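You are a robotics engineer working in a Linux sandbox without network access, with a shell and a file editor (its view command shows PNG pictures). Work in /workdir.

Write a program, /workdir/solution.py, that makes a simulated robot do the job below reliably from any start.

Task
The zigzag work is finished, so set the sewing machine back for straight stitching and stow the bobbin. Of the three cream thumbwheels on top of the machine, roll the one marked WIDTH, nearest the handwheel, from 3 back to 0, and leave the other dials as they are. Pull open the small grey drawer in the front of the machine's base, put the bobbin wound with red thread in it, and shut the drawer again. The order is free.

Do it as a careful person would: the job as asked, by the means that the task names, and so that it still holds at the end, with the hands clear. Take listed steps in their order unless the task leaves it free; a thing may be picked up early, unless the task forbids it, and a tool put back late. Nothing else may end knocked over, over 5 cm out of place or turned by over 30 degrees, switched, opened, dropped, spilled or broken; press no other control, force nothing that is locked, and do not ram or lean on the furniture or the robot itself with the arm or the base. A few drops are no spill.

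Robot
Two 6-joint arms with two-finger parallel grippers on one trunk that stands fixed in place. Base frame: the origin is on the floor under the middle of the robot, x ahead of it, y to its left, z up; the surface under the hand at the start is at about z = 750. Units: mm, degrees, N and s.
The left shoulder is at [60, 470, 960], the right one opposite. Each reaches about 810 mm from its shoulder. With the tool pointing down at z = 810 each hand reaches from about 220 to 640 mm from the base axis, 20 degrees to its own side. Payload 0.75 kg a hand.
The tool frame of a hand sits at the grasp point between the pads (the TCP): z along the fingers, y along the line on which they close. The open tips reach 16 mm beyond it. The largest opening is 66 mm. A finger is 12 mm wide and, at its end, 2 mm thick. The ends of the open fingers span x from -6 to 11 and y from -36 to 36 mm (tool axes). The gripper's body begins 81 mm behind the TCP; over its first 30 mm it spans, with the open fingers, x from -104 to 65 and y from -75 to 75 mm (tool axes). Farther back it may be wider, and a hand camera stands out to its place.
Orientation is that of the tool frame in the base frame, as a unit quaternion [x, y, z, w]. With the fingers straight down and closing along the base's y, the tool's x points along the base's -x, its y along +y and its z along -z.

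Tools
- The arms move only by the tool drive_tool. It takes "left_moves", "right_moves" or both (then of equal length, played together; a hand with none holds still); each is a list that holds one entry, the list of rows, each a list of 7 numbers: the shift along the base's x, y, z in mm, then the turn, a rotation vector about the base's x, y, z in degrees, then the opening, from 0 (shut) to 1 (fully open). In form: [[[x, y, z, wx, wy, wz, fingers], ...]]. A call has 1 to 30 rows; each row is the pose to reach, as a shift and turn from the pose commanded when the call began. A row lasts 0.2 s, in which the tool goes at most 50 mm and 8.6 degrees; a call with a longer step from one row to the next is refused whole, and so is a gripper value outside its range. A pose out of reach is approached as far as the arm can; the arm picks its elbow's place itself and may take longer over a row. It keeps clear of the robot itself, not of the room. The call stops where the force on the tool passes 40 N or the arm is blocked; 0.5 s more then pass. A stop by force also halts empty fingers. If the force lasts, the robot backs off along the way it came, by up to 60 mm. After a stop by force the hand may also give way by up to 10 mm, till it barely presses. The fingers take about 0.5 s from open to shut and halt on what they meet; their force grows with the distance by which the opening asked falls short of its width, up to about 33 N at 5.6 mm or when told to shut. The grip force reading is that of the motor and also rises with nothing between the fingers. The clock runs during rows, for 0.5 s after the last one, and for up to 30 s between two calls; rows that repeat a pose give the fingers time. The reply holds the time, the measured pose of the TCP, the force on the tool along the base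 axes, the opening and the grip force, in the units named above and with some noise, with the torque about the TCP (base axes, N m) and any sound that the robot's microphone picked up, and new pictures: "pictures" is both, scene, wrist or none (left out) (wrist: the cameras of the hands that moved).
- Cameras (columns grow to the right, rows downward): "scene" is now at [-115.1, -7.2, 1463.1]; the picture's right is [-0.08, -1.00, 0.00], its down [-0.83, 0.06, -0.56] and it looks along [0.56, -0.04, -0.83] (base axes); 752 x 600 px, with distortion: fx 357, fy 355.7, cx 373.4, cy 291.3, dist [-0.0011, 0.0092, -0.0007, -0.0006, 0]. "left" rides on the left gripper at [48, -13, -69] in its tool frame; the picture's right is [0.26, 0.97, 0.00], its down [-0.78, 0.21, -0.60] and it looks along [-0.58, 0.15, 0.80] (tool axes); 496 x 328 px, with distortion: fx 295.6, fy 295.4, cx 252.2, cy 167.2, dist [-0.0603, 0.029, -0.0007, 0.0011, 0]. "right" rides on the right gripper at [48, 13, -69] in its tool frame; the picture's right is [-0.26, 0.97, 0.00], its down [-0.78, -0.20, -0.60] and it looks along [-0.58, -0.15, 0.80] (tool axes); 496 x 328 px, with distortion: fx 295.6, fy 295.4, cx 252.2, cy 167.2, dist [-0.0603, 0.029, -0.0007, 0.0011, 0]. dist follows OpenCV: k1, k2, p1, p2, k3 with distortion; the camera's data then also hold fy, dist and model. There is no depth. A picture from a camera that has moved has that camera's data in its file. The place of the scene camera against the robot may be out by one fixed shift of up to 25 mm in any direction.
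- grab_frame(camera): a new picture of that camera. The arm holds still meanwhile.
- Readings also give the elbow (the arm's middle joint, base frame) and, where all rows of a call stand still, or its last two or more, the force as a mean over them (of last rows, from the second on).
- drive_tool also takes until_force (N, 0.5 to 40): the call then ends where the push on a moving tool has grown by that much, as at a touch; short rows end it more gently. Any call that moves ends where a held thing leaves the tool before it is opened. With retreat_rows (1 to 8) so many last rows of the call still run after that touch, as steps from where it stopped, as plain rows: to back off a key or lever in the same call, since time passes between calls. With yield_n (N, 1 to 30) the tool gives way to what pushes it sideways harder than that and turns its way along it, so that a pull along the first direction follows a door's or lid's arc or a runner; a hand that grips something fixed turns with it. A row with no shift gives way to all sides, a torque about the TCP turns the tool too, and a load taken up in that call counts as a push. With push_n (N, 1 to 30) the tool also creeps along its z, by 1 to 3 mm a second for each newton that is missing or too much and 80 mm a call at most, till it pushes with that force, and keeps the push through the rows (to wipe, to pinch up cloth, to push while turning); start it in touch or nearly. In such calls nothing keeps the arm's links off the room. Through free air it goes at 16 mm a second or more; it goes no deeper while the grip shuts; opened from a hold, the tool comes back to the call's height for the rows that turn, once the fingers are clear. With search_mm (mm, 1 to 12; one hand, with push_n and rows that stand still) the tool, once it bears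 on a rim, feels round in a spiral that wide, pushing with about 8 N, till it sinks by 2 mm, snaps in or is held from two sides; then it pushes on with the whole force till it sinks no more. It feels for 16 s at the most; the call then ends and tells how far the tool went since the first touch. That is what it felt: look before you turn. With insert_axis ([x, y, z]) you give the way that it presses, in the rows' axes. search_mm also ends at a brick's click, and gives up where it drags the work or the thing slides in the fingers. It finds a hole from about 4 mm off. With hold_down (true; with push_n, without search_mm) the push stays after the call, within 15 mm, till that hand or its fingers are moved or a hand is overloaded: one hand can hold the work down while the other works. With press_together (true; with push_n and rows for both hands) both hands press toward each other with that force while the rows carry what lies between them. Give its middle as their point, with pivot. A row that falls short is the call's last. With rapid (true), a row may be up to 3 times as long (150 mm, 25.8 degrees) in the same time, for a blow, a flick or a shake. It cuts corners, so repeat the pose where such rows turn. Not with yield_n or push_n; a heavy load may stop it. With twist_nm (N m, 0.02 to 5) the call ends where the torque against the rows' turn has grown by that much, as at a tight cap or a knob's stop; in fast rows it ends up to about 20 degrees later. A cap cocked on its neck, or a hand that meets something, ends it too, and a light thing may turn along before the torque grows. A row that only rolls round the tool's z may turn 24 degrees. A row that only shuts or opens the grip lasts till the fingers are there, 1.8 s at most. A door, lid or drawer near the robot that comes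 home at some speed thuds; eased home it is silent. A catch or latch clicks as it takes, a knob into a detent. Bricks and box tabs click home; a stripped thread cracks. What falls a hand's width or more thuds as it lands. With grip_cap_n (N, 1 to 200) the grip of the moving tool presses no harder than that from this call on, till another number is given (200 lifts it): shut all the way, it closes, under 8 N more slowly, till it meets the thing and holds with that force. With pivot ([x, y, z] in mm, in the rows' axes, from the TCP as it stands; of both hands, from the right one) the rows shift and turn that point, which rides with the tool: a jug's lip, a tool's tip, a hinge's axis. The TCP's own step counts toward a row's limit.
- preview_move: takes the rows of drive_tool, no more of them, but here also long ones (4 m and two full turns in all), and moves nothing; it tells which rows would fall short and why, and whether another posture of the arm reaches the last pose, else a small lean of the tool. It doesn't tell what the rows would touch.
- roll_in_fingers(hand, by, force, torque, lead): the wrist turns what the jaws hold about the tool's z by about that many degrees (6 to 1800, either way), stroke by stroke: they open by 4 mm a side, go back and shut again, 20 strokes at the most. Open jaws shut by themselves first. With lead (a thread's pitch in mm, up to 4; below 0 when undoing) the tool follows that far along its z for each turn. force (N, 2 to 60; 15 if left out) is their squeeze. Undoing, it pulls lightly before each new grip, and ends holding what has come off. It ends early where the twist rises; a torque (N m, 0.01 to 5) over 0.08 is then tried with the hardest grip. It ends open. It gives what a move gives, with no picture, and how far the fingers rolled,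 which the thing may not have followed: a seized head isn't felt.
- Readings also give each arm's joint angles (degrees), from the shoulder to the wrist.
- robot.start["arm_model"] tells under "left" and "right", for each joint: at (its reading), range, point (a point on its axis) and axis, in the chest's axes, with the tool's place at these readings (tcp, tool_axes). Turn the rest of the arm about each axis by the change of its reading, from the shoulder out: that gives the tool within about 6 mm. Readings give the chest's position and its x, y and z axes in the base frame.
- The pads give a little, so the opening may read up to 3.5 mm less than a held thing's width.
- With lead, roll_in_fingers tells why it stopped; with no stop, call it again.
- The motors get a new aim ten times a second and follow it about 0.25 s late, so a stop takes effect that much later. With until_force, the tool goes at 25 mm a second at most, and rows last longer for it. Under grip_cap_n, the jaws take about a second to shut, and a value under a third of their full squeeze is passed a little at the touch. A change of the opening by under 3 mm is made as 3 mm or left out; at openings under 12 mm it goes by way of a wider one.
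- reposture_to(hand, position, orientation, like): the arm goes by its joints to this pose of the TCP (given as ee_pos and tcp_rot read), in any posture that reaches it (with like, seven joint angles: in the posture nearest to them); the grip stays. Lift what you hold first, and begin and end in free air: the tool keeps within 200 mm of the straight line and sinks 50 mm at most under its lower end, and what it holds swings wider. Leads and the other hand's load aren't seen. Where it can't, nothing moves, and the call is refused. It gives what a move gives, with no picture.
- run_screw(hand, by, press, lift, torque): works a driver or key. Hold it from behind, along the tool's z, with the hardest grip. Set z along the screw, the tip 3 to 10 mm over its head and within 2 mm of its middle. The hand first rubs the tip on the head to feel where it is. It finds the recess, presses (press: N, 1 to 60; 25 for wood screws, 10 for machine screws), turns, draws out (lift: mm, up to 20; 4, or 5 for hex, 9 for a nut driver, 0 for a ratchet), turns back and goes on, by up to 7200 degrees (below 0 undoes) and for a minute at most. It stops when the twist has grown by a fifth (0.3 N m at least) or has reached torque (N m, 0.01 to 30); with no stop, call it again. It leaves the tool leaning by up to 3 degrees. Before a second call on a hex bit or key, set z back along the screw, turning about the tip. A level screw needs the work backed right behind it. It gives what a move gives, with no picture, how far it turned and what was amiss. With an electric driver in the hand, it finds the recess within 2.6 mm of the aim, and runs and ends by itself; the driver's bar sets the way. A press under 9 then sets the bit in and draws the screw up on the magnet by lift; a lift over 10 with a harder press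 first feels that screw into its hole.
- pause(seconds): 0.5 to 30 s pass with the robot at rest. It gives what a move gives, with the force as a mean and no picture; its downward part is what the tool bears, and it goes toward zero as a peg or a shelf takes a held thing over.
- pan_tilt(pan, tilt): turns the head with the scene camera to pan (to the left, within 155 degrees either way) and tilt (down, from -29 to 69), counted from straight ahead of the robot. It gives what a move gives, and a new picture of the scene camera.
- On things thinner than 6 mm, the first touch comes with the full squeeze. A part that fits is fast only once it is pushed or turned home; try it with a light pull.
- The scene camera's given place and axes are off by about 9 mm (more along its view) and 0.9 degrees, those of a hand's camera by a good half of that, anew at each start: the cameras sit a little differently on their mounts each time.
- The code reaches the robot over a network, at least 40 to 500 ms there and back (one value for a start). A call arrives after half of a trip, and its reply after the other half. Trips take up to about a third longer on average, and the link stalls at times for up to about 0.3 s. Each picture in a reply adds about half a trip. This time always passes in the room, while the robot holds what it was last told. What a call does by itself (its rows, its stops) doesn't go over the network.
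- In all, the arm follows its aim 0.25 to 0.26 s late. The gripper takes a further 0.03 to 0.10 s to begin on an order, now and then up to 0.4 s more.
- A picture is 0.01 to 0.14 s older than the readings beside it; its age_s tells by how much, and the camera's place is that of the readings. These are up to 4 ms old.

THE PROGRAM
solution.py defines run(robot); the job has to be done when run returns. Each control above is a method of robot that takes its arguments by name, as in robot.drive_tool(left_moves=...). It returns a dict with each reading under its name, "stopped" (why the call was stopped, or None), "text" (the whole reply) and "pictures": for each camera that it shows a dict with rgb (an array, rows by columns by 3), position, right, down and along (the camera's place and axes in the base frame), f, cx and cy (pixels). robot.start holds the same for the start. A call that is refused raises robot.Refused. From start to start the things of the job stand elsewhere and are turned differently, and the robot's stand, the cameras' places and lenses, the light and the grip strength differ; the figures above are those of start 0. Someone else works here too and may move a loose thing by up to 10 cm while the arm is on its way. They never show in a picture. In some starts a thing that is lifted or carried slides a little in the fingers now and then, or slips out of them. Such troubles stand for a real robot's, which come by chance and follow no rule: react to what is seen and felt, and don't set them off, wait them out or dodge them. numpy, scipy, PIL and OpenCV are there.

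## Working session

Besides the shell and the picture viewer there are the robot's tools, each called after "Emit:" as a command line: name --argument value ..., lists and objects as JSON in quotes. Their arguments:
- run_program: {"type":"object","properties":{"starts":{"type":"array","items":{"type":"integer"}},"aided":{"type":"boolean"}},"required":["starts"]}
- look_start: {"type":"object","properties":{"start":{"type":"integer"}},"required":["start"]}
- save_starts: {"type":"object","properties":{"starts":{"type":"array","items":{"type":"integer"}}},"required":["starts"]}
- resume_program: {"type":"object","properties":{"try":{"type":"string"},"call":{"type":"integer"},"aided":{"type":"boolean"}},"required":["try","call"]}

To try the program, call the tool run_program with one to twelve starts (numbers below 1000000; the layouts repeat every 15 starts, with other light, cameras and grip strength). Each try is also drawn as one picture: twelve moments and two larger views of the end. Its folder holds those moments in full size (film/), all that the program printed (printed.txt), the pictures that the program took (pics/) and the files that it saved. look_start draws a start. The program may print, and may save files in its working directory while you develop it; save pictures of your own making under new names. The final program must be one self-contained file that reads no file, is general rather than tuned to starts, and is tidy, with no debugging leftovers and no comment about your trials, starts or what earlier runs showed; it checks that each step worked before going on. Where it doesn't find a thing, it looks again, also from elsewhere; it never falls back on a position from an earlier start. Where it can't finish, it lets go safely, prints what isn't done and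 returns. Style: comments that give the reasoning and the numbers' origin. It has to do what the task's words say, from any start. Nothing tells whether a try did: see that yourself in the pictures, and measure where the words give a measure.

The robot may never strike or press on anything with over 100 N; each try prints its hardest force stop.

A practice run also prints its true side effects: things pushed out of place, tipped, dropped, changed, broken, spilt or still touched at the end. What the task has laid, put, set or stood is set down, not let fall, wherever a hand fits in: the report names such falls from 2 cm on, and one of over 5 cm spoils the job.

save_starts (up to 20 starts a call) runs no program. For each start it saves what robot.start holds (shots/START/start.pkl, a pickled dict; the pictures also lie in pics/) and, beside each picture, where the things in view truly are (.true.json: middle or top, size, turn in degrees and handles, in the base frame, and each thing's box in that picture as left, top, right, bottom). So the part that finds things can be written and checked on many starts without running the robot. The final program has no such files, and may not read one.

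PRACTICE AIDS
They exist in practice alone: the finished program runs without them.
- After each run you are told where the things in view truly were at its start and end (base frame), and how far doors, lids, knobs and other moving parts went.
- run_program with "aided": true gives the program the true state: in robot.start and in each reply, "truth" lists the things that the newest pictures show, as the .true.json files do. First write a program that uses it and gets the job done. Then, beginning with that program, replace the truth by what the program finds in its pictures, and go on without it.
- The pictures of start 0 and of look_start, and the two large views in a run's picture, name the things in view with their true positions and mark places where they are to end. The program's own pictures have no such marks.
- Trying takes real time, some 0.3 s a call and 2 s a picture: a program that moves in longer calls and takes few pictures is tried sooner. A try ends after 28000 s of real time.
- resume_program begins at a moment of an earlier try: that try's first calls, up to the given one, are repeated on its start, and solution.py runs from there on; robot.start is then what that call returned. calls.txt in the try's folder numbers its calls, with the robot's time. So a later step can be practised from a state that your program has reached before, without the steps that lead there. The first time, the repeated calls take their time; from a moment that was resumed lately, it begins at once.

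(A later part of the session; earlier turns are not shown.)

```bash
cd /workdir/dev && ls && cat mk.sh && wc -l p1_vision.py p2_model.py p3_hand.py p4_job.py && cat p4_job.py
```

```text
align.py
base.py
cd.pkl
cd.py
cf.py
cf2.py
cl.py
cm.pkl
cm.py
dv.py
e1.py
e2.py
e3.py
e4.py
faults.py
fr.py
g1.py
g2.py
g3.py
g4.py
g5.py
j1.py
j2.py
j3.py
j4.py
j5.py
kin.py
logwrap.py
mk.sh
mont.py
nt.sh
o2.py
old
ortho.py
p1_vision.py
p2_model.py
p3_hand.py
p4_job.py
plan.py
rp.py
sfm.pkl
sfm.py
sfm2.pkl
sh.py
sm.sh
t1.py
t2.py
t3.py
t4.py
t5.py
t6.py
t7.py
t8.py
t9.py
w1.py
#!/bin/sh
cd /workdir/dev
if [ "$1" = final ]; then cat p0_head.py p1_vision.py p2_model.py p3_hand.py p4_job.py > ../solution.py
else cat p1_vision.py p2_model.py p3_hand.py p4_job.py logwrap.py > ../solution.py; fi
python3 -c "import ast;ast.parse(open('../solution.py').read())"
  212 p1_vision.py
  116 p2_model.py
  183 p3_hand.py
  380 p4_job.py
  891 total


# ---------------------------------------------------------------- the job

REST = vec(300, 470, 1142)  # the left fingertips out of the way and out of the head camera's view
LANE_X = -175.0  # in the machine's frame: here the gripper passes the machine's front in any attitude
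PULL = 87.0  # of the drawer's 95 mm of travel
LEVEL_GRIP = 4.0  # fingertips over the ground: clear of it, with the pads on 8 of the bobbin's 12 mm

# Points on the gripper in the tool's frame: fingertips, the fingers' widest part, their rail,
# the camera, the bracket opposite, the wrist.
GRIPPER = np.array([
    *itertools.product((0, 9), (-23, 23), (16,)), *itertools.product((-26, 26), (-49, 49), (-42,)),
    *itertools.product((-24, 24), (-77, 77), (-76, -98)), *itertools.product((65,), (-25, 25), (-60, -82)),
    *itertools.product((-108,), (-30, 30), (-98, -140)),
    *itertools.product((-35, 35), (-35, 35), (-150, -200, -250, -300))], float)
# Boxes by two corners.  In the machine's frame: base, pillar, needle, upper arm, open drawer, handle.
MACHINE_BOXES = np.array([[(-80, -197, 0), (80, 197, 72)], [(-77, -215, 0), (64, -46, 305)],
                          [(-30, -46, 0), (64, 165, 305)], [(-62, -46, 174), (64, 186, 305)],
                          [(-87 - PULL, -40, 0), (-80, 90, 62)], [(-105 - PULL, 0, 0), (-80, 50, 42)]])
ROBOT_PLATE = np.array([[(-200, -700, 0), (180, 700, 833)]])  # in the base frame


def room(points, boxes):
    """The least distance of the points from the boxes; below 0 if one is inside."""
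    outside = np.maximum(boxes[:, :1] - points, points - boxes[:, 1:])
    return (np.linalg.norm(outside.clip(0), axis=2) + outside.max(axis=2).clip(None, 0)).min()


def aslant_over(place, axes):
    """Where the fingertips are when their camera sees a place from 175 mm and aslant: the red
    thread shows only from 35 degrees off the plumb.  The picture ends 7 degrees off the fingers."""
    slant = max(math.radians(35), math.radians(20) - math.asin(axes[2, 0]))
    camera = place + 175 * (math.cos(slant) * Z + math.sin(slant) * unit(axes[:, 0] * (1, 1, 0)))
    return camera + axes @ (TIP - (48, 0, -69))


class Job:
    def __init__(self, robot):
        self.robot = robot
        self.hands = [Hand(robot, "left"), Hand(robot, "right")]
        self.busy = None  # the hand that is away from its rest
        self.machine = None
        self.shut = None  # the shut drawer, as the hand that works it has it
        self.pulled = 0.0
        self.parted_at = None  # where the bobbin was last in the fingers, in the machine's frame

    def axes(self, yaw=0.0, tilt=0.0, roll=0.0):
        return self.machine.R @ attitude(yaw, tilt, roll)

    def bearing(self, hand, point):
        """The heading from a hand's shoulder to a point; both in the machine's frame."""
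        return bearing(point - self.machine.inverse()(hand.shoulder))

    def nearer_hand(self, point):
        return self.hands[0 if self.machine(point)[1] > -20 else 1]

    # ---- to and from the machine

    def gate(self, hand):
        """Half rolled and well clear of the machine; from here the wrist turns the right way."""
        hand.reach(self.machine((-210, hand.sign * 190, 245)), self.axes(0, 10, hand.sign * 90), 25)

    def start_work(self, hand):
        if self.busy is not hand:
            self.clear_hands()
            self.busy = hand
            self.gate(hand)

    def back_off(self, hand, by=50):
        """Draw the fingers out along their length, then come forward into the lane."""
        hand.reach(hand.tip - by * hand.pose.R[:, 2], hand.pose.R, 15)
        x, y, z = self.machine.inverse()(hand.tip)
        hand.reach(self.machine((min(x, LANE_X), y, max(z, 130))), hand.pose.R, 20)

    def clear_hands(self):
        hand = self.busy
        if hand:
            self.back_off(hand)
            if hand.pose.R[:, 0] @ self.machine.R[:, 0] > -0.5:
                self.gate(hand)
            self.busy = None
        for hand in self.hands:
            hand.grip = 1.0
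            if np.linalg.norm(hand.tip - REST * (1, hand.sign, 1)) > 40:
                hand.reach(REST * (1, hand.sign, 1), attitude(), 25)

    def let_go(self):
        """After trouble: set a held bobbin down on whatever is under it, and free the fingers."""
        hand = self.busy
        if hand and hand.grip == 0 and hand.gap > 6:
            if hand.gap < 30:
                hand.drive(np.zeros((25, 6)), push_n=1)
                self.parted_at = self.machine.inverse()(hand.tip)
            hand.set_gap(hand.gap + 16)

    # ---- the head camera

    def scene_views(self):
        """Pictures that show the machine, each with its pose: the head as it is, then turned."""
        self.clear_hands()
        for head in (None, (0, 50), (25, 50), (-25, 50), (0, 35)):
            reply = (self.robot.pan_tilt(pan=head[0], tilt=head[1]) if head
                     else self.robot.grab_frame(camera="scene"))
            picture = Picture(reply["pictures"]["scene"])
            within_reach = picture.camera.inverse() @ Frame(t=(500, 0, TABLE_Z))
            seen, agree, count = picture.find(MACHINE, within_reach, (150, 300, 0), 20, Z, 1.5, 2.0)
            if agree > 0.7 and count > 0.6 * len(MACHINE):
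                yield picture, seen

    def find_machine(self):
        for picture, seen in self.scene_views():
            found = picture.camera @ seen
            self.machine = Frame(turn(bearing(found.R[:, 0]) * Z), (*found.t[:2], TABLE_Z))
            return
        raise Trouble("the head camera does not find the sewing machine")

    # ---- the WIDTH wheel

    def zero_width(self):
        """Roll the wheel's rim away from the handwheel with the shut fingertips, up to its stop."""
        self.clear_hands()
        hand = self.busy = self.nearer_hand(WHEEL_AXLE - 100 * Y)
        lean = turn(-hand.sign * 25 * self.machine.R[:, 0])  # the wrist toward its own shoulder
        square = self.axes(0, 22)  # to the sloping top
        axes = lean @ square
        rim = vec(-42.2, -103.5, 297)  # near the end of the slot where the stroke begins

        hand.reach(self.machine((-130, -95 + hand.sign * 30, 365)), lean @ self.axes(0, 12), 10)
        machine = self.machine = hand.look("the machine", MACHINE, self.machine, 50)
        hand.set_gap(0)
        for force in (6, 6, 9, 12, None):
            hand.reach(machine(rim + 8 * Y) - 32 * axes[:, 2], axes, 4)
            machine = hand.look("the WIDTH wheel", WHEEL, machine)
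            angle = wheel_angle(hand.picture(), hand.in_camera(machine))
            if angle is not None and abs(angle) < 2:
                return
            if force is None:
                raise Trouble("the wheel does not come round to 0")
            hand.reach(machine(rim) - 16 * axes[:, 2], axes, 3, 8)
            machine = hand.look("the WIDTH wheel", WHEEL, machine)
            hand.reach(machine(rim) - 7 * axes[:, 2], axes, 2, 8)
            hand.shift(machine(rim) - hand.tip, step=1.5, push=force / 2 * square[:, 2])
            # From 3 to 0 is 22 mm of rim; at the stop the fingertips just slide on.
            hand.shift(machine(rim + 28 * Y) - hand.tip, step=1.5, push=force * square[:, 2])
            hand.shift(-20 * square[:, 2], step=8)  # square off the rim, so as not to roll it back

    # ---- the drawer
    #
    # The camera is turned toward the machine (roll 180): it then sees the handle against the
    # table, and the bracket on the gripper's other side stays clear of the machine.

    def face_handle(self):
        """Stand with the open fingers level with the handle and 6 mm before it."""
        hand = self.nearer_hand(HANDLE_SHUT)
        self.start_work(hand)
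        hand.set_gap(FULL_GAP)
        if self.shut:
            drawer = self.shut.moved(-self.pulled * X)
        else:
            drawer = self.machine.moved(HANDLE_SHUT)
            hand.reach(drawer((-60, 0, 100)), self.axes(0, 40, 180), 10)
            drawer = hand.look("the drawer's handle", HANDLE, drawer, 45)
        for tip, tilt, within, span in (((-25, 0, 45), 25, 5, 20), ((-14, 0, 14), 15, 5, 8),
                                        ((-14, 0, -13), 15, 2, 8)):
            hand.reach(drawer(tip), self.axes(0, tilt, 180), within, 15)
            drawer = hand.look("the drawer's handle", HANDLE, drawer, span)
        if self.shut is None:
            self.shut, self.machine = drawer, drawer.moved(-HANDLE_SHUT)
        self.pulled = -self.shut.inverse()(drawer.t)[0]
        return hand, drawer

    def slide_drawer(self, hand, to, force, step):
        """Take the drawer along its runners with the hand that holds or touches its handle."""
        out, before = -self.machine.R[:, 0], hand.tip
        way = out * np.sign(to - self.pulled)
        try:
            hand.shift(abs(to - self.pulled) * way, step=step, push=force * way)
        finally:
            self.pulled += (hand.tip - before) @ out

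    def leave_handle(self, hand):
        """Let go, and see how far out the drawer is."""
        hand.set_gap(FULL_GAP)
        drawer = self.shut.moved(-self.pulled * X)
        hand.reach(drawer((-14, 0, 14)), hand.pose.R, 8, 12)
        self.pulled = -self.shut.inverse()(hand.look("the drawer's handle", HANDLE, drawer, 12).t)[0]

    def open_drawer(self):
        """Take the U by the outsides of its legs, 51 mm apart, 4 mm before the drawer's front."""
        hand, drawer = self.face_handle()
        hand.reach(drawer((8, 0, -14.3)), self.axes(0, 15, 180), 2.5, 6)
        hand.set_gap(0)
        if not 43 < hand.gap < 53:
            raise Trouble("the fingers have missed the drawer's handle")
        for force in (4, 8, 14, 22):
            if self.pulled < PULL - 4:
                self.slide_drawer(hand, PULL, force, 5)
        self.leave_handle(hand)
        if self.pulled < PULL - 8:
            raise Trouble("the drawer does not come out")

    def shut_drawer(self):
        """Push on the handle with the shut fingers, the last 12 mm at 5 mm a second to ease it
        home.  The soft arm presses about 1 N harder for each mm that it is sent beyond."""
        for beyond in (7, 14, 22):
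            hand, drawer = self.face_handle()
            hand.set_gap(0)
            hand.reach(drawer((-8, 0, -13)), hand.pose.R, 2, 2)
            if self.pulled > 16:
                self.slide_drawer(hand, 12, 3, 5)
            self.slide_drawer(hand, -beyond, 3, 1)
            hand.shift(-14 * self.machine.R[:, 0], step=4)
            self.leave_handle(hand)
            if self.pulled < 2.5:  # the pictures tell it to about 1.5 mm
                return
        raise Trouble("the drawer does not go fully home")

    # ---- the bobbin

    def table_views(self):
        """Pictures of the table with the machine's pose in them: the head's, then a hand's closer ones."""
        yield from self.scene_views()
        for y in (450, 250, 50, -150):
            hand = self.nearer_hand(y * Y)
            if self.busy is not hand:
                self.clear_hands()
                self.busy = hand
            hand.reach(self.machine((-200, y, 170)), self.axes(), 20)
            yield hand.picture(), hand.in_camera(self.machine)

    def spot_bobbin(self):
        """The bobbin's place in the machine's frame, and whether it stands on a flange.  One that
        has slipped from the fingers may lie on its side."""
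        for picture, seen in self.table_views():
            place, upright = find_bobbin(picture, seen, (-20, 50), (220, 600)), True
            if place is None and self.parted_at is not None:
                place, upright = find_bobbin(picture, seen, (-60, self.parted_at[1]), (180, 200), False), False
            if place is not None:
                self.clear_hands()
                return place, upright
        raise Trouble("the red bobbin is not to be seen")

    def pick_axes(self, hand, place):
        """The attitude for a place on the table that leaves the gripper the most room.  The pads
        stay upright, and the headings are those that the wrist's last joint allows."""
        def merit(choice):
            aside, tilt = choice
            axes = attitude(self.bearing(hand, place) + hand.sign * aside, tilt, 180)
            tips = [place, place + 40 * Z, place + 80 * Z, aslant_over(place, axes)]
            points = np.vstack([tip + (GRIPPER - TIP) @ axes.T for tip in tips])
            free = min(25, room(points, MACHINE_BOXES), room(self.machine(points), ROBOT_PLATE))
            far = max(0, hand.stretch(self.machine(tips[-1]), self.machine.R @ axes) - 530)
            return free - 0.3 * far - 0.1 * abs(tilt - 10) - 0.01 * aside

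        aside, tilt = max(itertools.product(range(25, 166, 10), range(-30, 21, 10)), key=merit)
        return self.axes(self.bearing(hand, place) + hand.sign * aside, tilt, 180)

    def pick(self, hand, place, upright):
        """Go down on the bobbin by sight and grip it.  Each picture on the way shows whether it is
        still there, as someone may move it."""
        axes = self.pick_axes(hand, place)
        above = aslant_over(self.machine(place), axes)
        x, y, _ = self.machine.inverse()(above)
        self.back_off(hand, 0)
        hand.reach(self.machine((min(x, LANE_X), y, 130)), axes, 20)
        hand.reach(above, axes, 10)
        seen = find_bobbin(hand.picture(), hand.in_camera(self.machine), place, (45, 45), upright)
        if seen is None:
            raise Trouble("the bobbin is no longer where it was seen")
        bobbin = self.machine.moved(seen)
        hand.set_gap(44)
        for height, within in ((50, 6), (24, 4), (9, 3)):
            hand.reach(bobbin(height * Z), axes, within, 10)
            bobbin = self.resight(hand, bobbin, upright)
        self.machine.t[2] = bobbin.t[2]  # the table's height in this hand's readings
        hand.reach(bobbin(LEVEL_GRIP * Z), axes, 2.5, 4)
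        hand.set_gap(0, 15)
        if hand.gap < 6:
            raise Trouble("the fingers have missed the bobbin")

    def resight(self, hand, bobbin, upright):
        picture = hand.picture()
        if upright:
            found = hand.locate(picture, BOBBIN, bobbin, 14, 0.2)
        else:
            seen = find_bobbin(picture, hand.in_camera(bobbin), (0, 0), (20, 20), upright)
            found = None if seen is None else bobbin.moved(seen)
        if found is None:
            raise Trouble("the bobbin is no longer under the fingers")
        return found

    def find_seat(self, hand):
        """Where this hand sets the bobbin down in the open drawer (the fingertips' place in the
        machine's frame), and in which attitude.  Closing across the drawer, the fingers have
        10 mm or more to its walls; for a far drawer the wrist leans toward its shoulder, and the
        seat moves away from the near wall and up by what the lower fingertip then dips."""
        drawer = self.machine.moved(HANDLE_SHUT - self.pulled * X)
        heading = self.bearing(hand, HANDLE_SHUT)
        for tilt in (10, 15, 20, 25, 30):
            seat = vec(80, -hand.sign * 0.8 * tilt, DRAWER_FLOOR + LEVEL_GRIP + 1 + 0.2 * tilt)
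            axes = self.axes(heading, tilt, 180 + heading)
            if hand.stretch(drawer(seat), axes) < 525:
                break
        viewing = turn(-12 * self.machine.R[:, 1]) @ axes  # to see the handle past the drawer's front
        self.start_work(hand)
        hand.set_gap(FULL_GAP)
        hand.reach(drawer((5, 0, 0)) - 85 * hand.sight(viewing), viewing, 10)
        drawer = hand.look("the open drawer", OPEN_DRAWER, drawer, 25)
        self.machine = drawer.moved(self.pulled * X - HANDLE_SHUT)
        self.machine.t[2] = TABLE_Z  # from this far the picture tells the height less well
        return HANDLE_SHUT - self.pulled * X + seat, axes

    def carry(self, hand, seat, axes):
        """Low over the table to the drawer's side, over its 51 mm wall, and down on its floor."""
        x, y, _ = self.machine.inverse()(hand.tip)
        over = vec(seat[0] - 20, seat[1], 70)  # from here the camera passes the machine's front
        try:
            hand.reach(hand.tip + 18 * Z, hand.pose.R, 8, 10)
            if abs(y - seat[1]) > 130:
                x = over[0] - 25  # a bobbin that slips here can be picked up again
                hand.reach(self.machine((x, y, 22)), hand.pose.R, 10, 15)
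                y = seat[1] + math.copysign(125, y - seat[1])
                hand.reach(self.machine((x, y, 25)), axes, 10, 15)
            hand.reach(self.machine((x, y, over[2])), hand.pose.R, 5, 12)
            hand.reach(self.machine(over), axes, 6, 12)
            hand.reach(self.machine(seat + 12 * Z), axes, 3, 10)
            hand.shift(self.machine(seat) - hand.tip, step=3)
        finally:
            self.parted_at = self.machine.inverse()(hand.tip)
        hand.set_gap(hand.gap + 12)
        hand.reach(hand.tip + 30 * Z, axes, 14, 8)
        hand.reach(self.machine(over), axes, 12, 12)

    def bobbin_in_drawer(self):
        """Look in from the front, 42 degrees off the plumb: steeper, the flange hides the red."""
        hand = self.nearer_hand(HANDLE_SHUT)
        self.start_work(hand)
        self.back_off(hand, 0)
        hand.set_gap(FULL_GAP)
        floor = self.shut.moved((-self.pulled, 0, DRAWER_FLOOR))
        hand.reach(floor((15, hand.sign * 35, 90)), self.axes(-hand.sign * 35, 15), 10)
        return find_bobbin(hand.picture(), hand.in_camera(floor), (68, 0), (40, 52), False) is not None

    def stow_bobbin(self):
        if self.parted_at is not None and self.bobbin_in_drawer():  # where it may have slipped
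            return
        place, upright = self.spot_bobbin()
        if self.pulled < PULL - 8:
            self.open_drawer()
        hand = self.nearer_hand(place)
        seat, axes = self.find_seat(hand)
        self.pick(hand, place, upright)
        self.carry(hand, seat, axes)
        if not self.bobbin_in_drawer():
            raise Trouble("the bobbin does not show in the drawer")

    def attempt(self, step, undone, tries=3):
        """Try a step until it works, each time afresh from the hands' rest."""
        for _ in range(tries):
            try:
                step()
                return True
            except (Trouble, self.robot.Refused) as trouble:
                reason = trouble
                with contextlib.suppress(Trouble, self.robot.Refused):
                    self.let_go()
                    self.clear_hands()
        print(f"Not done: {undone}: {reason}")
        return False


def run(robot):
    job = Job(robot)
    if job.attempt(job.find_machine, "nothing of the job"):
        job.attempt(job.zero_width, "WIDTH is not at 0")
        job.attempt(job.stow_bobbin, "the red bobbin is not in the drawer", 7)
        if job.shut:
            job.attempt(job.shut_drawer, "the drawer is not shut")
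        job.attempt(job.clear_hands, "the hands are not back at rest")
```

```bash
cd /workdir/dev && cat p3_hand.py
```

```text
# ---------------------------------------------------------------- the hands
#
# The joints are soft and have friction, so the tool trails its command; where a joint turns back,
# that costs up to 20 mm.  The figures are for the three big joints (turning, shoulder, elbow) and
# come from comparing commands with the readings of pose and force.

JOINT_GIVE = vec(0.2, 0.29, 0.12)  # degrees that a joint trails for each N m
FRICTION_FORWARD, FRICTION_BACK = vec(0.35, 1.8, 1.5), vec(-0.35, -3.4, -2.0)  # N m, rather low than high
STILL = np.zeros(3)


class Trouble(Exception):
    """A step can't be done; the text says why."""


def attitude(yaw=0.0, tilt=0.0, roll=0.0):
    """Tool axes: fingers down, swung by tilt toward the heading yaw.  With no roll the camera is
    on the side away from that heading and looks along it."""
    return turn(yaw * Z) @ turn(-tilt * Y) @ np.diag([-1.0, 1.0, -1.0]) @ turn(roll * Z)


class Posture:
    """How an arm stands, elbow up, when its TCP is at a pose."""

    def __init__(self, hand, pose):
        upper, fore, tool = hand.links
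        self.pose, self.wrist = pose, pose(-tool * Z)
        span = self.wrist - hand.shoulder
        self.stretch = np.linalg.norm(span)
        raised = math.degrees(math.acos(min(1, (upper ** 2 + self.stretch ** 2 - fore ** 2)
                                            / (2 * upper * self.stretch))))
        across = unit(np.cross(Z, span))
        elbow = hand.shoulder + upper * turn(-raised * across) @ unit(span)
        self.axes, self.pivots = np.array([Z, across, across]), np.array([hand.shoulder, hand.shoulder, elbow])
        self.angles = vec(bearing(span), math.degrees(math.acos(unit(span)[2])) - raised, 2 * raised)

    def torques(self, point, force):
        """What the joints have to exert for a force at a point."""
        return np.cross(self.axes, point - self.pivots) @ force / 1000

    def command(self, torques):
        """The commanded pose at which the joints, standing here, exert these torques."""
        trail = JOINT_GIVE * torques
        return Frame(turn(trail @ self.axes) @ self.pose.R,
                     self.pose.t + np.radians(trail) @ np.cross(self.axes, self.pose.t - self.pivots))


class Hand:
    """One arm.  Positions are those of its readings, which are some mm off, so each hand keeps
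    its own idea of where a thing is, found with its own camera against its own fingers."""

    def __init__(self, robot, side):
        self.robot, self.side = robot, side
        self.sign = 1 if side == "left" else -1
        model = robot.start["arm_model"][side]
        joints = np.array([*model["point"][1::2], model["tcp"]])  # shoulder, elbow, wrist, TCP
        self.shoulder = joints[0] + robot.start["chest position"]
        self.links = np.linalg.norm(np.diff(joints, axis=0), axis=1)
        self.skew = np.eye(3)  # true attitude = skew @ read attitude
        self.grip = 1.0
        self.take(robot.start)
        picture = Picture(robot.start["pictures"][side])
        self.mount = self.stated_mount = self.pose.inverse() @ picture.camera
        self.mount_fit = 0.7
        self.calibrate(picture)

    def take(self, reply):
        self.reply = reply
        self.read_axes = Rotation.from_quat(reply[self.side + "_tcp_rot"]).as_matrix()
        self.gap = reply[self.side + "_opening"]

    @property
    def pose(self):
        return Frame(self.skew @ self.read_axes, self.reply[self.side + "_ee_pos"])

    @property
    def tip(self):
        return self.pose(TIP)

    def stretch(self, tip, axes):
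        """From shoulder to wrist, with the fingertips at a point.  The arm is straight at 606 mm;
        from about 540 on it moves coarsely, and friction alone reads near the 40 N stop."""
        return Posture(self, Frame(axes, tip - axes @ TIP)).stretch

    # ---- moving

    def drive(self, rows, **options):
        moves = {self.side + "_moves": [[[*map(float, row), self.grip] for row in rows]]}
        self.take(self.robot.drive_tool(**moves, **options))
        return self.reply["stopped"]

    def shift(self, by, turn_by=STILL, step=25.0, push=None):
        """Move in a straight line, by rows of at most step mm and 6 degrees.  The command leads by
        what each joint's friction will cost and, for work in touch, by what makes the force push."""
        count = max(1, math.ceil(np.linalg.norm(by) / step), math.ceil(np.linalg.norm(turn_by) / 6))
        if count > 27:  # a call takes 30 rows
            for _ in range(2):
                self.shift(by / 2, turn_by / 2, step, push)
            return
        way = [Posture(self, Frame(turn(share * turn_by) @ self.read_axes, self.pose.t + share * by))
               for share in np.linspace(0, 1, count + 1)]
        torques = -way[0].torques(way[0].wrist, self.reply[self.side + "_wrist_force"])
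        commanded = way[0].command(torques)
        forward = np.diff([posture.angles for posture in way], axis=0) > 0
        rows = []
        for posture, ahead in zip(way, [*forward, forward[-1]]):
            friction = np.where(ahead, FRICTION_FORWARD, FRICTION_BACK)
            if push is None:  # a joint that goes on as before has just shown its true friction
                torques = friction * np.where(torques / friction > 0.6, np.minimum(torques / friction, 1.6), 1)
            else:
                torques = friction + posture.torques(posture.pose(TIP), push)
            aim = posture.command(torques)
            rows.append(np.r_[aim.t - commanded.t, turn_vector(aim.R @ commanded.R.T)])
        stopped = self.drive([rows[0] / 2, *rows, rows[-1]])  # take up the lead, go, settle
        if stopped:
            raise Trouble(f"the {self.side} hand {stopped}")

    def reach(self, tip, axes, within=6.0, step=25.0):
        """Bring the fingertips to a point, correcting until the readings agree."""
        for _ in range(4):
            turn_by = turn_vector(self.skew.T @ axes @ self.read_axes.T)
            if np.linalg.norm(turn_by) > 3:
                self.shift(tip - axes @ TIP - self.pose.t, turn_by, step)
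            elif np.linalg.norm(tip - self.tip) > within:
                self.shift(tip - self.tip, step=step)
            else:
                return
        if np.linalg.norm(tip - self.tip) > within + 8:
            raise Trouble(f"the {self.side} hand does not get to its place")

    def set_gap(self, gap, squeeze=200):
        self.grip = min(1.0, gap / FULL_GAP)
        self.drive(np.zeros((3, 6)), grip_cap_n=squeeze)

    # ---- seeing

    def calibrate(self, picture):
        """The camera sits up to 16 mm off its stated place: find it from the open fingers."""
        if self.gap > FULL_GAP - 1 and self.mount_fit < 0.97:
            tool, agree, _ = picture.find(OPEN_FINGERS, self.stated_mount.inverse(), 20, sure_deg=0.6)
            if agree > self.mount_fit:
                self.mount, self.mount_fit = tool.inverse(), agree

    def picture(self):
        """A new picture, taken at rest, with the fingers masked."""
        self.drive(np.zeros((1, 6)), pictures="wrist")
        picture = Picture(self.reply["pictures"][self.side])
        self.calibrate(picture)
        for side in (-1, 1):
            corners = picture.project(self.mount.inverse()(finger_corners(self.gap, side)))
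            corners[[0, -1]] += 20 * (corners[[0, -1]] - corners[[1, -2]])
            cv2.fillPoly(picture.free, [np.rint(corners).astype(np.int32)], 0)
        picture.free = cv2.erode(picture.free, np.ones((7, 7)))
        return picture

    def in_camera(self, frame):
        return (self.pose @ self.mount).inverse() @ frame

    def sight(self, axes):
        """The way from the camera through the gap between the open fingers."""
        return axes @ unit(-self.mount.t)

    def locate(self, picture, outline, frame, span, sure_deg=1.0):
        """Where a thing that is expected at frame is, or None.  It stands upright at a known
        heading, so a different attitude is the hand's error; a different place is the thing's."""
        rough = span > 20
        seen, agree, count = picture.find(outline, self.in_camera(frame), span, 6 if rough else 0,
                                          sure_deg=3.0 if rough else sure_deg, blur=3.5 if rough else 2.5)
        if agree < 0.65 or count < 25:
            return None
        tool = (self.mount @ seen).inverse()
        self.skew = frame.R @ tool.R @ self.read_axes.T
        return Frame(frame.R, self.pose.t - frame.R @ tool.t)

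    def look(self, name, outline, frame, span=8):
        """Locate a thing that has to be there; a second picture is searched more widely."""
        for wide in (span, span + 15):
            found = self.locate(self.picture(), outline, frame, wide)
            if found:
                return found
        raise Trouble(f"the {self.side} hand's camera does not find {name}")
```

```bash
cd /workdir/dev && cat p1_vision.py p2_model.py
```

```text
import contextlib
import itertools
import math

import cv2
import numpy as np
from scipy.spatial.transform import Rotation

# ---------------------------------------------------------------- geometry


def vec(*numbers):
    return np.array(numbers, float)


def unit(vector):
    return vector / np.linalg.norm(vector)


def bearing(vector):
    return math.degrees(math.atan2(vector[1], vector[0]))


def turn(rotation_vector):
    return Rotation.from_rotvec(rotation_vector, degrees=True).as_matrix()


def turn_vector(matrix):
    return Rotation.from_matrix(matrix).as_rotvec(degrees=True)


class Frame:
    """A rigid pose: the axes (columns of R) and the origin t of one frame in another."""

    def __init__(self, R=np.eye(3), t=(0, 0, 0)):
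        self.R, self.t = np.array(R, float), np.array(t, float)

    def __call__(self, points):
        return np.asarray(points, float) @ self.R.T + self.t

    def __matmul__(self, other):
        return Frame(self.R @ other.R, self(other.t))

    def inverse(self):
        return Frame(self.R.T, -self.t @ self.R)

    def moved(self, shift, rotation_vector=(0, 0, 0), pivot=(0, 0, 0)):
        """This frame turned about a pivot and shifted, all given in its own axes."""
        R = turn(rotation_vector)
        return self @ Frame(R, shift + (pivot - R @ pivot))


# ---------------------------------------------------------------- outlines in pictures
#
# A thing is described by an outline: short pieces of its edges, one a row, as
# [x, y, z, direction x, y, z, kind, radius].  The kind says what a piece looks like.
# For the two kinds of edge, the warmer or lighter side lies on the left of the piece as
# it runs in the picture.  A radius moves the piece to that side: the flank of a rod.

WARM, LIGHT, INK = range(3)  # colour edge, brightness edge, thin dark line
PROFILES = np.array([[-1, 0, 1], [-1, 0, 1], [0.5, -1, 0.5]])  # right of, on, left of it
CONTRAST = vec(0.05, 0.20, 0.08)  # answers of that size are clear ones


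def path(kind, points, step=2.0, radius=0.0):
    rows = []
    for a, b in zip(np.array(points, float), np.array(points[1:], float)):
        length = np.linalg.norm(b - a)
        count = max(1, round(length / step))
        rows += [[*(a + (b - a) * (k + 0.5) / count), *((b - a) / length), kind, radius]
                 for k in range(count)]
    return np.array(rows)


def arc(kind, centre, u, v, count, start=0, end=360):
    """Part of an ellipse, running from the half axis u toward the half axis v."""
    a = np.radians(start + (end - start) * (np.arange(count) + 0.5) / count)[:, None]
    along = np.cos(a) * v - np.sin(a) * u
    along *= np.sign(end - start) / np.linalg.norm(along, axis=1, keepdims=True)
    return np.c_[centre + np.cos(a) * u + np.sin(a) * v, along, np.full(count, kind), np.zeros(count)]


class Picture:
    """One picture with its lens.  Poses handed to it are those of a thing in the camera's frame."""

    def __init__(self, data):
        self.rgb = data["rgb"].astype(np.float32)
        self.focal = vec(data["f"], data.get("fy", data["f"]))
        self.centre = vec(data["cx"], data["cy"])
        self.dist = np.array(data.get("dist", np.zeros(5)), float)
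        axes = np.column_stack([data["right"], data["down"], data["along"]])
        self.camera = Frame(Rotation.from_matrix(axes).as_matrix(), data["position"])
        self.free = np.ones(self.rgb.shape[:2], np.uint8)  # 0 where the fingers hide the view
        # Ratios and logarithms hardly change with light and shadow; the constants keep the
        # grain of dark parts from counting.
        total = self.rgb.sum(axis=2)
        light = np.log(total + 45)
        self.planes = [(self.rgb[..., 0] - self.rgb[..., 2]) / (total + 45), light, light]

    def project(self, points):
        depth = np.maximum(points[..., 2], 1)
        x, y = np.clip(points[..., 0] / depth, -2, 2), np.clip(points[..., 1] / depth, -2, 2)
        k1, k2, p1, p2, k3 = self.dist
        r = x * x + y * y
        gain = 1 + r * (k1 + r * (k2 + r * k3))
        return self.centre + self.focal * np.stack([x * gain + 2 * p1 * x * y + p2 * (r + 2 * x * x),
                                                    y * gain + 2 * p2 * x * y + p1 * (r + 2 * y * y)], -1)

    def shows(self, pixels):
        u, v = np.moveaxis(np.rint(pixels).astype(int), -1, 0)
        height, width = self.free.shape
        inside = (u > 2) & (u < width - 3) & (v > 2) & (v < height - 3)
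        return inside & (self.free[v.clip(0, height - 1), u.clip(0, width - 1)] > 0)

    def sample(self, plane, points):
        """A plane's values at a grid of points in the camera's frame; nan where they are hidden."""
        pixels = self.project(points)
        values = cv2.remap(plane, pixels.astype(np.float32), None, cv2.INTER_LINEAR)
        return np.where(self.shows(pixels), values, np.nan)

    def trace(self, outline, pose):
        """Where the pieces fall in the picture, and the unit vectors to their left."""
        points = pose(outline[:, :3])
        along = outline[:, 3:6] @ pose.R.T
        side = np.cross(along, points)
        points = points + outline[:, 7:] * side / np.linalg.norm(side, axis=1, keepdims=True)
        pixels = self.project(points)
        du, dv = (self.project(points + 0.1 * along) - pixels).T
        return points, pixels, np.c_[dv, -du] / (np.hypot(du, dv)[:, None] + 1e-9)

    def answer(self, outline, pixels, normals, blur):
        """How much the picture looks like each piece at pixels[trial, piece]; 1 is clear."""
        kinds = outline[:, 6].astype(int)
        result = np.zeros(pixels.shape[:2], np.float32)
        for kind in set(kinds):
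            plane, these = cv2.GaussianBlur(self.planes[kind], (0, 0), blur), kinds == kind
            reach = 1.5 * blur + (1 if kind == INK else 0)
            for side, weight in zip((-1, 0, 1), PROFILES[kind] / CONTRAST[kind]):
                if weight:
                    at = (pixels[:, these] + side * reach * normals[these]).astype(np.float32)
                    result[:, these] += weight * cv2.remap(plane, at, None, cv2.INTER_LINEAR,
                                                           borderMode=cv2.BORDER_REPLICATE)
        return result * self.shows(pixels)

    def match(self, outline, pose, reach):
        """Look up to reach pixels to both sides of each piece for its edge."""
        points, pixels, normals = self.trace(outline, pose)
        steps = np.arange(-reach, reach + 0.1, 0.25)
        answers = self.answer(outline, pixels + steps[:, None, None] * normals, normals, 0.9)
        peaks = (answers[1:-1] >= answers[:-2]) & (answers[1:-1] > answers[2:]) & (answers[1:-1] > 0.35)
        merit = peaks * np.sqrt(answers[1:-1].clip(0)) * np.exp(-(steps[1:-1, None] / reach) ** 2)
        return points, pixels, normals, steps[1:-1][merit.argmax(axis=0)], merit.max(axis=0) > 0

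    def refine(self, outline, pose, sure_mm, sure_deg, reaches=(8, 5, 3, 2.5, 2.5)):
        """Pull a pose onto the edges by robust least squares; the given one counts as sure to
        sure_mm and sure_deg.  Returns the pose and which pieces are in view and which agree."""
        pivot = outline[:, :3].mean(axis=0)
        prior = np.diag(np.r_[np.ones(3) / sure_mm, np.ones(3) / sure_deg] ** 2)
        total = np.zeros(6)
        for reach in reaches:
            now = pose.moved(total[:3], total[3:], pivot)
            points, pixels, normals, misses, found = self.match(outline, now, reach)
            by_shift = np.stack([((self.project(points + 0.01 * axis) - pixels) * normals).sum(1) / 0.01
                                 for axis in pose.R.T], axis=1)
            by_turn = np.radians(np.cross((points - now(pivot)) @ pose.R, by_shift))
            slopes, step = np.c_[by_shift, by_turn], np.zeros(6)
            for _ in range(5):  # neighbouring pieces err alike, so each counts as sure to 1.5 px only
                weights = found / (1 + ((misses - slopes @ step) / (0.3 * reach)) ** 2) / 1.5 ** 2
                step = np.linalg.solve(slopes.T * weights @ slopes + prior,
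                                       slopes.T * weights @ misses - prior @ total)
            total += step
        pose = pose.moved(total[:3], total[3:], pivot)
        _, pixels, _, misses, found = self.match(outline, pose, 2.5)
        return pose, self.shows(pixels), found & (np.abs(misses) < 1.3)

    def find(self, outline, pose, span_mm, span_deg=0, axis=None, sure_deg=3.0, blur=2.5):
        """Search for a thing within span_mm (one number, or one for each of its axes) and span_deg
        about axis (the line of sight if None).  Returns its pose, the share of the pieces in view
        that agree with the picture, and how many are in view."""
        near = outline[(np.abs(self.trace(outline, pose)[1] - self.centre) < 1.4 * self.centre).all(axis=1)]
        if len(near) < 10:
            return pose, 0.0, 0
        pivot = near[:, :3].mean(axis=0)
        sight = pose(pivot)
        if axis is None:
            axis = pose.R.T @ sight / np.linalg.norm(sight)
        # Trials lie so close that one of them is within the blur of the truth.
        pitch = 2 * blur * max(sight[2], 50) / self.focal[0]
        pitch_deg = math.degrees(pitch / np.linalg.norm(near[:, :3] - pivot, axis=1).mean())
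        span = np.broadcast_to(span_mm, 3)
        shifts = np.array(list(itertools.product(*(spread(s, pitch) for s in span))))
        few = near[::1 + len(near) // 120]
        trials = []
        for angle in spread(span_deg, pitch_deg):
            turned = pose.moved(np.zeros(3), angle * axis, pivot)
            points, _, normals = self.trace(few, turned)
            scores = np.concatenate([
                np.tanh(self.answer(few, self.project(points + (part @ pose.R.T)[:, None]), normals, blur)).sum(1)
                for part in np.array_split(shifts, 1 + len(shifts) // 4000)])
            for _ in range(4):
                k = scores.argmax()
                trials.append((scores[k], Frame(turned.R, turned.t + pose.R @ shifts[k])))
                scores[np.abs(shifts - shifts[k]).max(axis=1) < 2.5 * pitch] = -np.inf
        trials.sort(key=lambda trial: -trial[0])
        fits = [self.refine(near, start, np.maximum(span, 10), sure_deg) for _, start in trials[:6]]
        pose, seen, agree = max(fits, key=lambda fit: fit[2].sum() - 0.3 * fit[1].sum())
        return pose, (agree & seen).sum() / max(1, seen.sum()), seen.sum()


def spread(span, pitch):
    """Even steps from -span to span, no wider than pitch, with 0 among them."""
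    return np.linspace(-span, span, 2 * math.ceil(span / pitch) + 1)


# ---------------------------------------------------------------- what the things look like
#
# The machine's frame has its origin on the table under the middle of the base, x toward the
# machine's back, y toward the needle end and z up.  All sizes are in mm and were measured on
# the machine by triangulation from close pictures.

X, Y, Z = np.eye(3)
TABLE_Z = 750.0


def lid(x, y):
    """A point on the machine's top, which slopes down to the front from x = -34 on."""
    return x, y, min(296.3, 296.3 + 0.4 * (x + 34.2))


MACHINE = np.vstack([
    arc(WARM, vec(-76.5, -90, 234), 7.9 * Z, -7.9 * Y, 16),  # teal middle of the length dial
    arc(WARM, vec(-76.5, -121, 154), 13.7 * Z, -13.7 * Y, 20),  # and of the stitch selector
    path(LIGHT, [(-62, 180, 173.5), (-62, 100, 173.5)], 8),  # cream body against the grey bed
    path(LIGHT, [(-62, 85, 194), (-62, -25, 194)], 8),
    path(LIGHT, [(-62, -45.9, 175), (-62, -45.9, 80)], 8),
    path(LIGHT, [(-62, -52, 71.8), (-62, -185, 71.8)], 8),
    path(WARM, [(-80, -180, 4.8), (-80, -45, 4.8)], 9),  # grey base against the wood
    path(WARM, [(-80, 95, 4.8), (-80, 180, 4.8)], 9),
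    path(WARM, [(-70, 196.6, 68.8), (0, 196.6, 68.8)], 9),
    path(WARM, [(-62, 185.5, 180), (-62, 185.5, 286), lid(-34, 185.5), lid(63, 185.5)], 9),  # ends
    path(WARM, [lid(63, -191.2), lid(-34, -191.2)], 9),
    path(WARM, [(-62, -191.2, 286), (-62, -191.2, 80)], 9),
    path(LIGHT, [lid(63.6, -185), lid(63.6, -85)], 8),  # back edge of the top
    path(INK, [(-62, 151.3, 238), (-62, 151.3, 283)], 8)])  # slot of the take-up lever

WHEEL_MARKS = np.vstack([  # what is printed and cut round the WIDTH wheel
    path(INK, [lid(-46.7, -92), lid(-46.1, -92)], 0.2),  # index dot
    path(INK, [lid(-46.4, -91.7), lid(-46.4, -92.3)], 0.2),
    path(LIGHT, [lid(-41.3, -73.7), lid(-38.8, -73.7), lid(-38.8, -77.7)], 1),  # corners of the slot
    path(LIGHT, [lid(-38.8, -107.8), lid(-38.8, -111.8), lid(-41.3, -111.8)], 1),
    path(INK, [lid(-41.8 + side, -113 - 2.65 * k)  # zigzag sign
               for k, side in enumerate((0, 0.2, -0.5, 0.6, -0.9, 1.1, -1.5, 1.6, -1.9))], 1.5),
    arc(INK, vec(*lid(-20.1, -98.9)), 4.9 * X, -4.9 * Y, 14),  # bobbin sign
    arc(INK, vec(*lid(-25, -98.9)), 4.9 * X, -4.9 * Y, 8, 90, 270),
    path(INK, [lid(2, -65.7), lid(-17.6, -65.7), lid(-17.6, -79), lid(30, -79)], 3)])  # carrying handle

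WHEEL = np.vstack([MACHINE, WHEEL_MARKS])
WHEEL_AXLE = vec(-44.4, -92.8, 270)  # middle of the wheel's front face, which bears the digits

# The drawer's frame has the machine's axes and lies in the middle of the handle, a U of 6 mm rod.
HANDLE_SHUT = vec(-102, 25, 39)
HANDLE_AXIS = [(14, -22.3, 0), (4.6, -22.3, 0), (1.4, -20.9, 0), (0, -17.7, 0),
               (0, 17.7, 0), (1.4, 20.9, 0), (4.6, 22.3, 0), (14, 22.3, 0)]
HANDLE = np.vstack([path(WARM, HANDLE_AXIS, 1.5, 3.05), path(WARM, HANDLE_AXIS[::-1], 1.5, 3.05)])
OPEN_DRAWER = np.vstack([HANDLE, path(WARM, [(27, 59.7, 12.4), (85, 59.7, 12.4)], 3),
                         path(WARM, [(85, -59.7, 12.4), (27, -59.7, 12.4)], 3)])
DRAWER_FLOOR = -19.0

# The bobbin's frame lies in the middle of its underside.
BOBBIN = arc(WARM, 12 * Z, 10.3 * X, -10.3 * Y, 40)  # the grey top flange

TIP = vec(4.3, 0, 16)  # middle of the fingers' end edges, in the tool's frame
FULL_GAP = 66.0


def finger_corners(gap, side):
    """The last 30 mm of a finger as its own camera sees it, in the tool's frame."""
    corners = np.array([(15.3, 14.1, -14), (9.1, 1.5, 16), (9.3, 0, 16), (-0.6, 0, 15.8), (-11.2, 2.7, -14)])
    return (corners + gap / 2 * Y) * vec(1, side, 1)


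OPEN_FINGERS = np.vstack([path(LIGHT, finger_corners(FULL_GAP, -1)),
                          path(LIGHT, finger_corners(FULL_GAP, 1)[::-1])])


def find_bobbin(picture, ground, middle, span, upright=True):
    """The red bobbin within span of a point on the plane z = 0 of the frame ground, or None.
    Standing, it shows a grey flange over a sliver of red; otherwise any small red patch counts."""
    r, g, b = np.moveaxis(np.log(cv2.GaussianBlur(picture.rgb, (0, 0), 0.6) + 12), -1, 0)
    red, warm = r - 1.5 * g + 0.5 * b, r - b  # this red is the same for wood and for grey
    xs, ys = np.meshgrid(middle[0] + spread(span[0], 2.5), middle[1] + spread(span[1], 2.5))
    places = np.stack([xs, ys, 0 * xs], axis=-1)
    facing = (ground.inverse().t - places) * vec(1, 1, 0)
    facing /= np.linalg.norm(facing, axis=-1, keepdims=True) + 1e-9

    def ring(plane, radius, height, angles):
        points = [places + radius * facing @ turn(angle * Z).T + height * Z for angle in angles]
        return np.sort([picture.sample(plane, ground(p)) for p in points], axis=0)  # hidden ones last

    around = range(0, 360, 36)
    if upright:  # both contrasts are 0.25 to 0.6 on the bobbin; nothing else here has both over 0.1
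        thread = ring(red, 9, 4.5, (-35, 0, 35)).mean(axis=0) - ring(red, 21, 6, around)[6]
        flange = ring(warm, 21, 6, around)[4] - ring(warm, 6.5, 12, range(0, 360, 60))[4]
        score = np.minimum(thread, flange)
    else:
        score = ring(red, 2, 10, (0, 120, 240)).mean(axis=0) - np.nanmax(
            np.nan_to_num(ring(red, 21, 10, around), nan=-1), axis=0).clip(np.median(red))
    score = np.nan_to_num(score)
    if score.max() < (0.1 if upright else 0.16):
        return None
    best = places.reshape(-1, 3)[score.argmax()]
    patch = (score > 0.6 * score.max()) & (np.linalg.norm(places - best, axis=-1) < 20)
    return places[patch].mean(axis=0)


def wheel_angle(picture, machine):
    """How far the wheel's last digit on the handwheel's side stands from the index, in degrees.
    The digits are 14.7 degrees apart and the 0 is the last, so the wheel is at 0 if this is."""
    angles = np.arange(-22, 22.1, 0.25)
    a, radius = np.meshgrid(np.radians(angles - 1), np.arange(23.6, 26.3, 0.2))
    points = WHEEL_AXLE + np.stack([0 * a, -radius * np.sin(a), radius * np.cos(a)], axis=-1)
    band = picture.sample(picture.planes[LIGHT], machine(points)).mean(axis=0)
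    if np.isnan(band).any():
        return None
    band = cv2.GaussianBlur(band[None], (0, 0), 5)
    ink = (cv2.morphologyEx(band, cv2.MORPH_CLOSE, np.ones((1, 45))) - band)[0]
    peaks = (ink[1:-1] >= ink[:-2]) & (ink[1:-1] > ink[2:]) & (ink[1:-1] > max(0.02, 0.35 * ink.max()))
    return angles[1:-1][peaks].max() if peaks.any() else None
```

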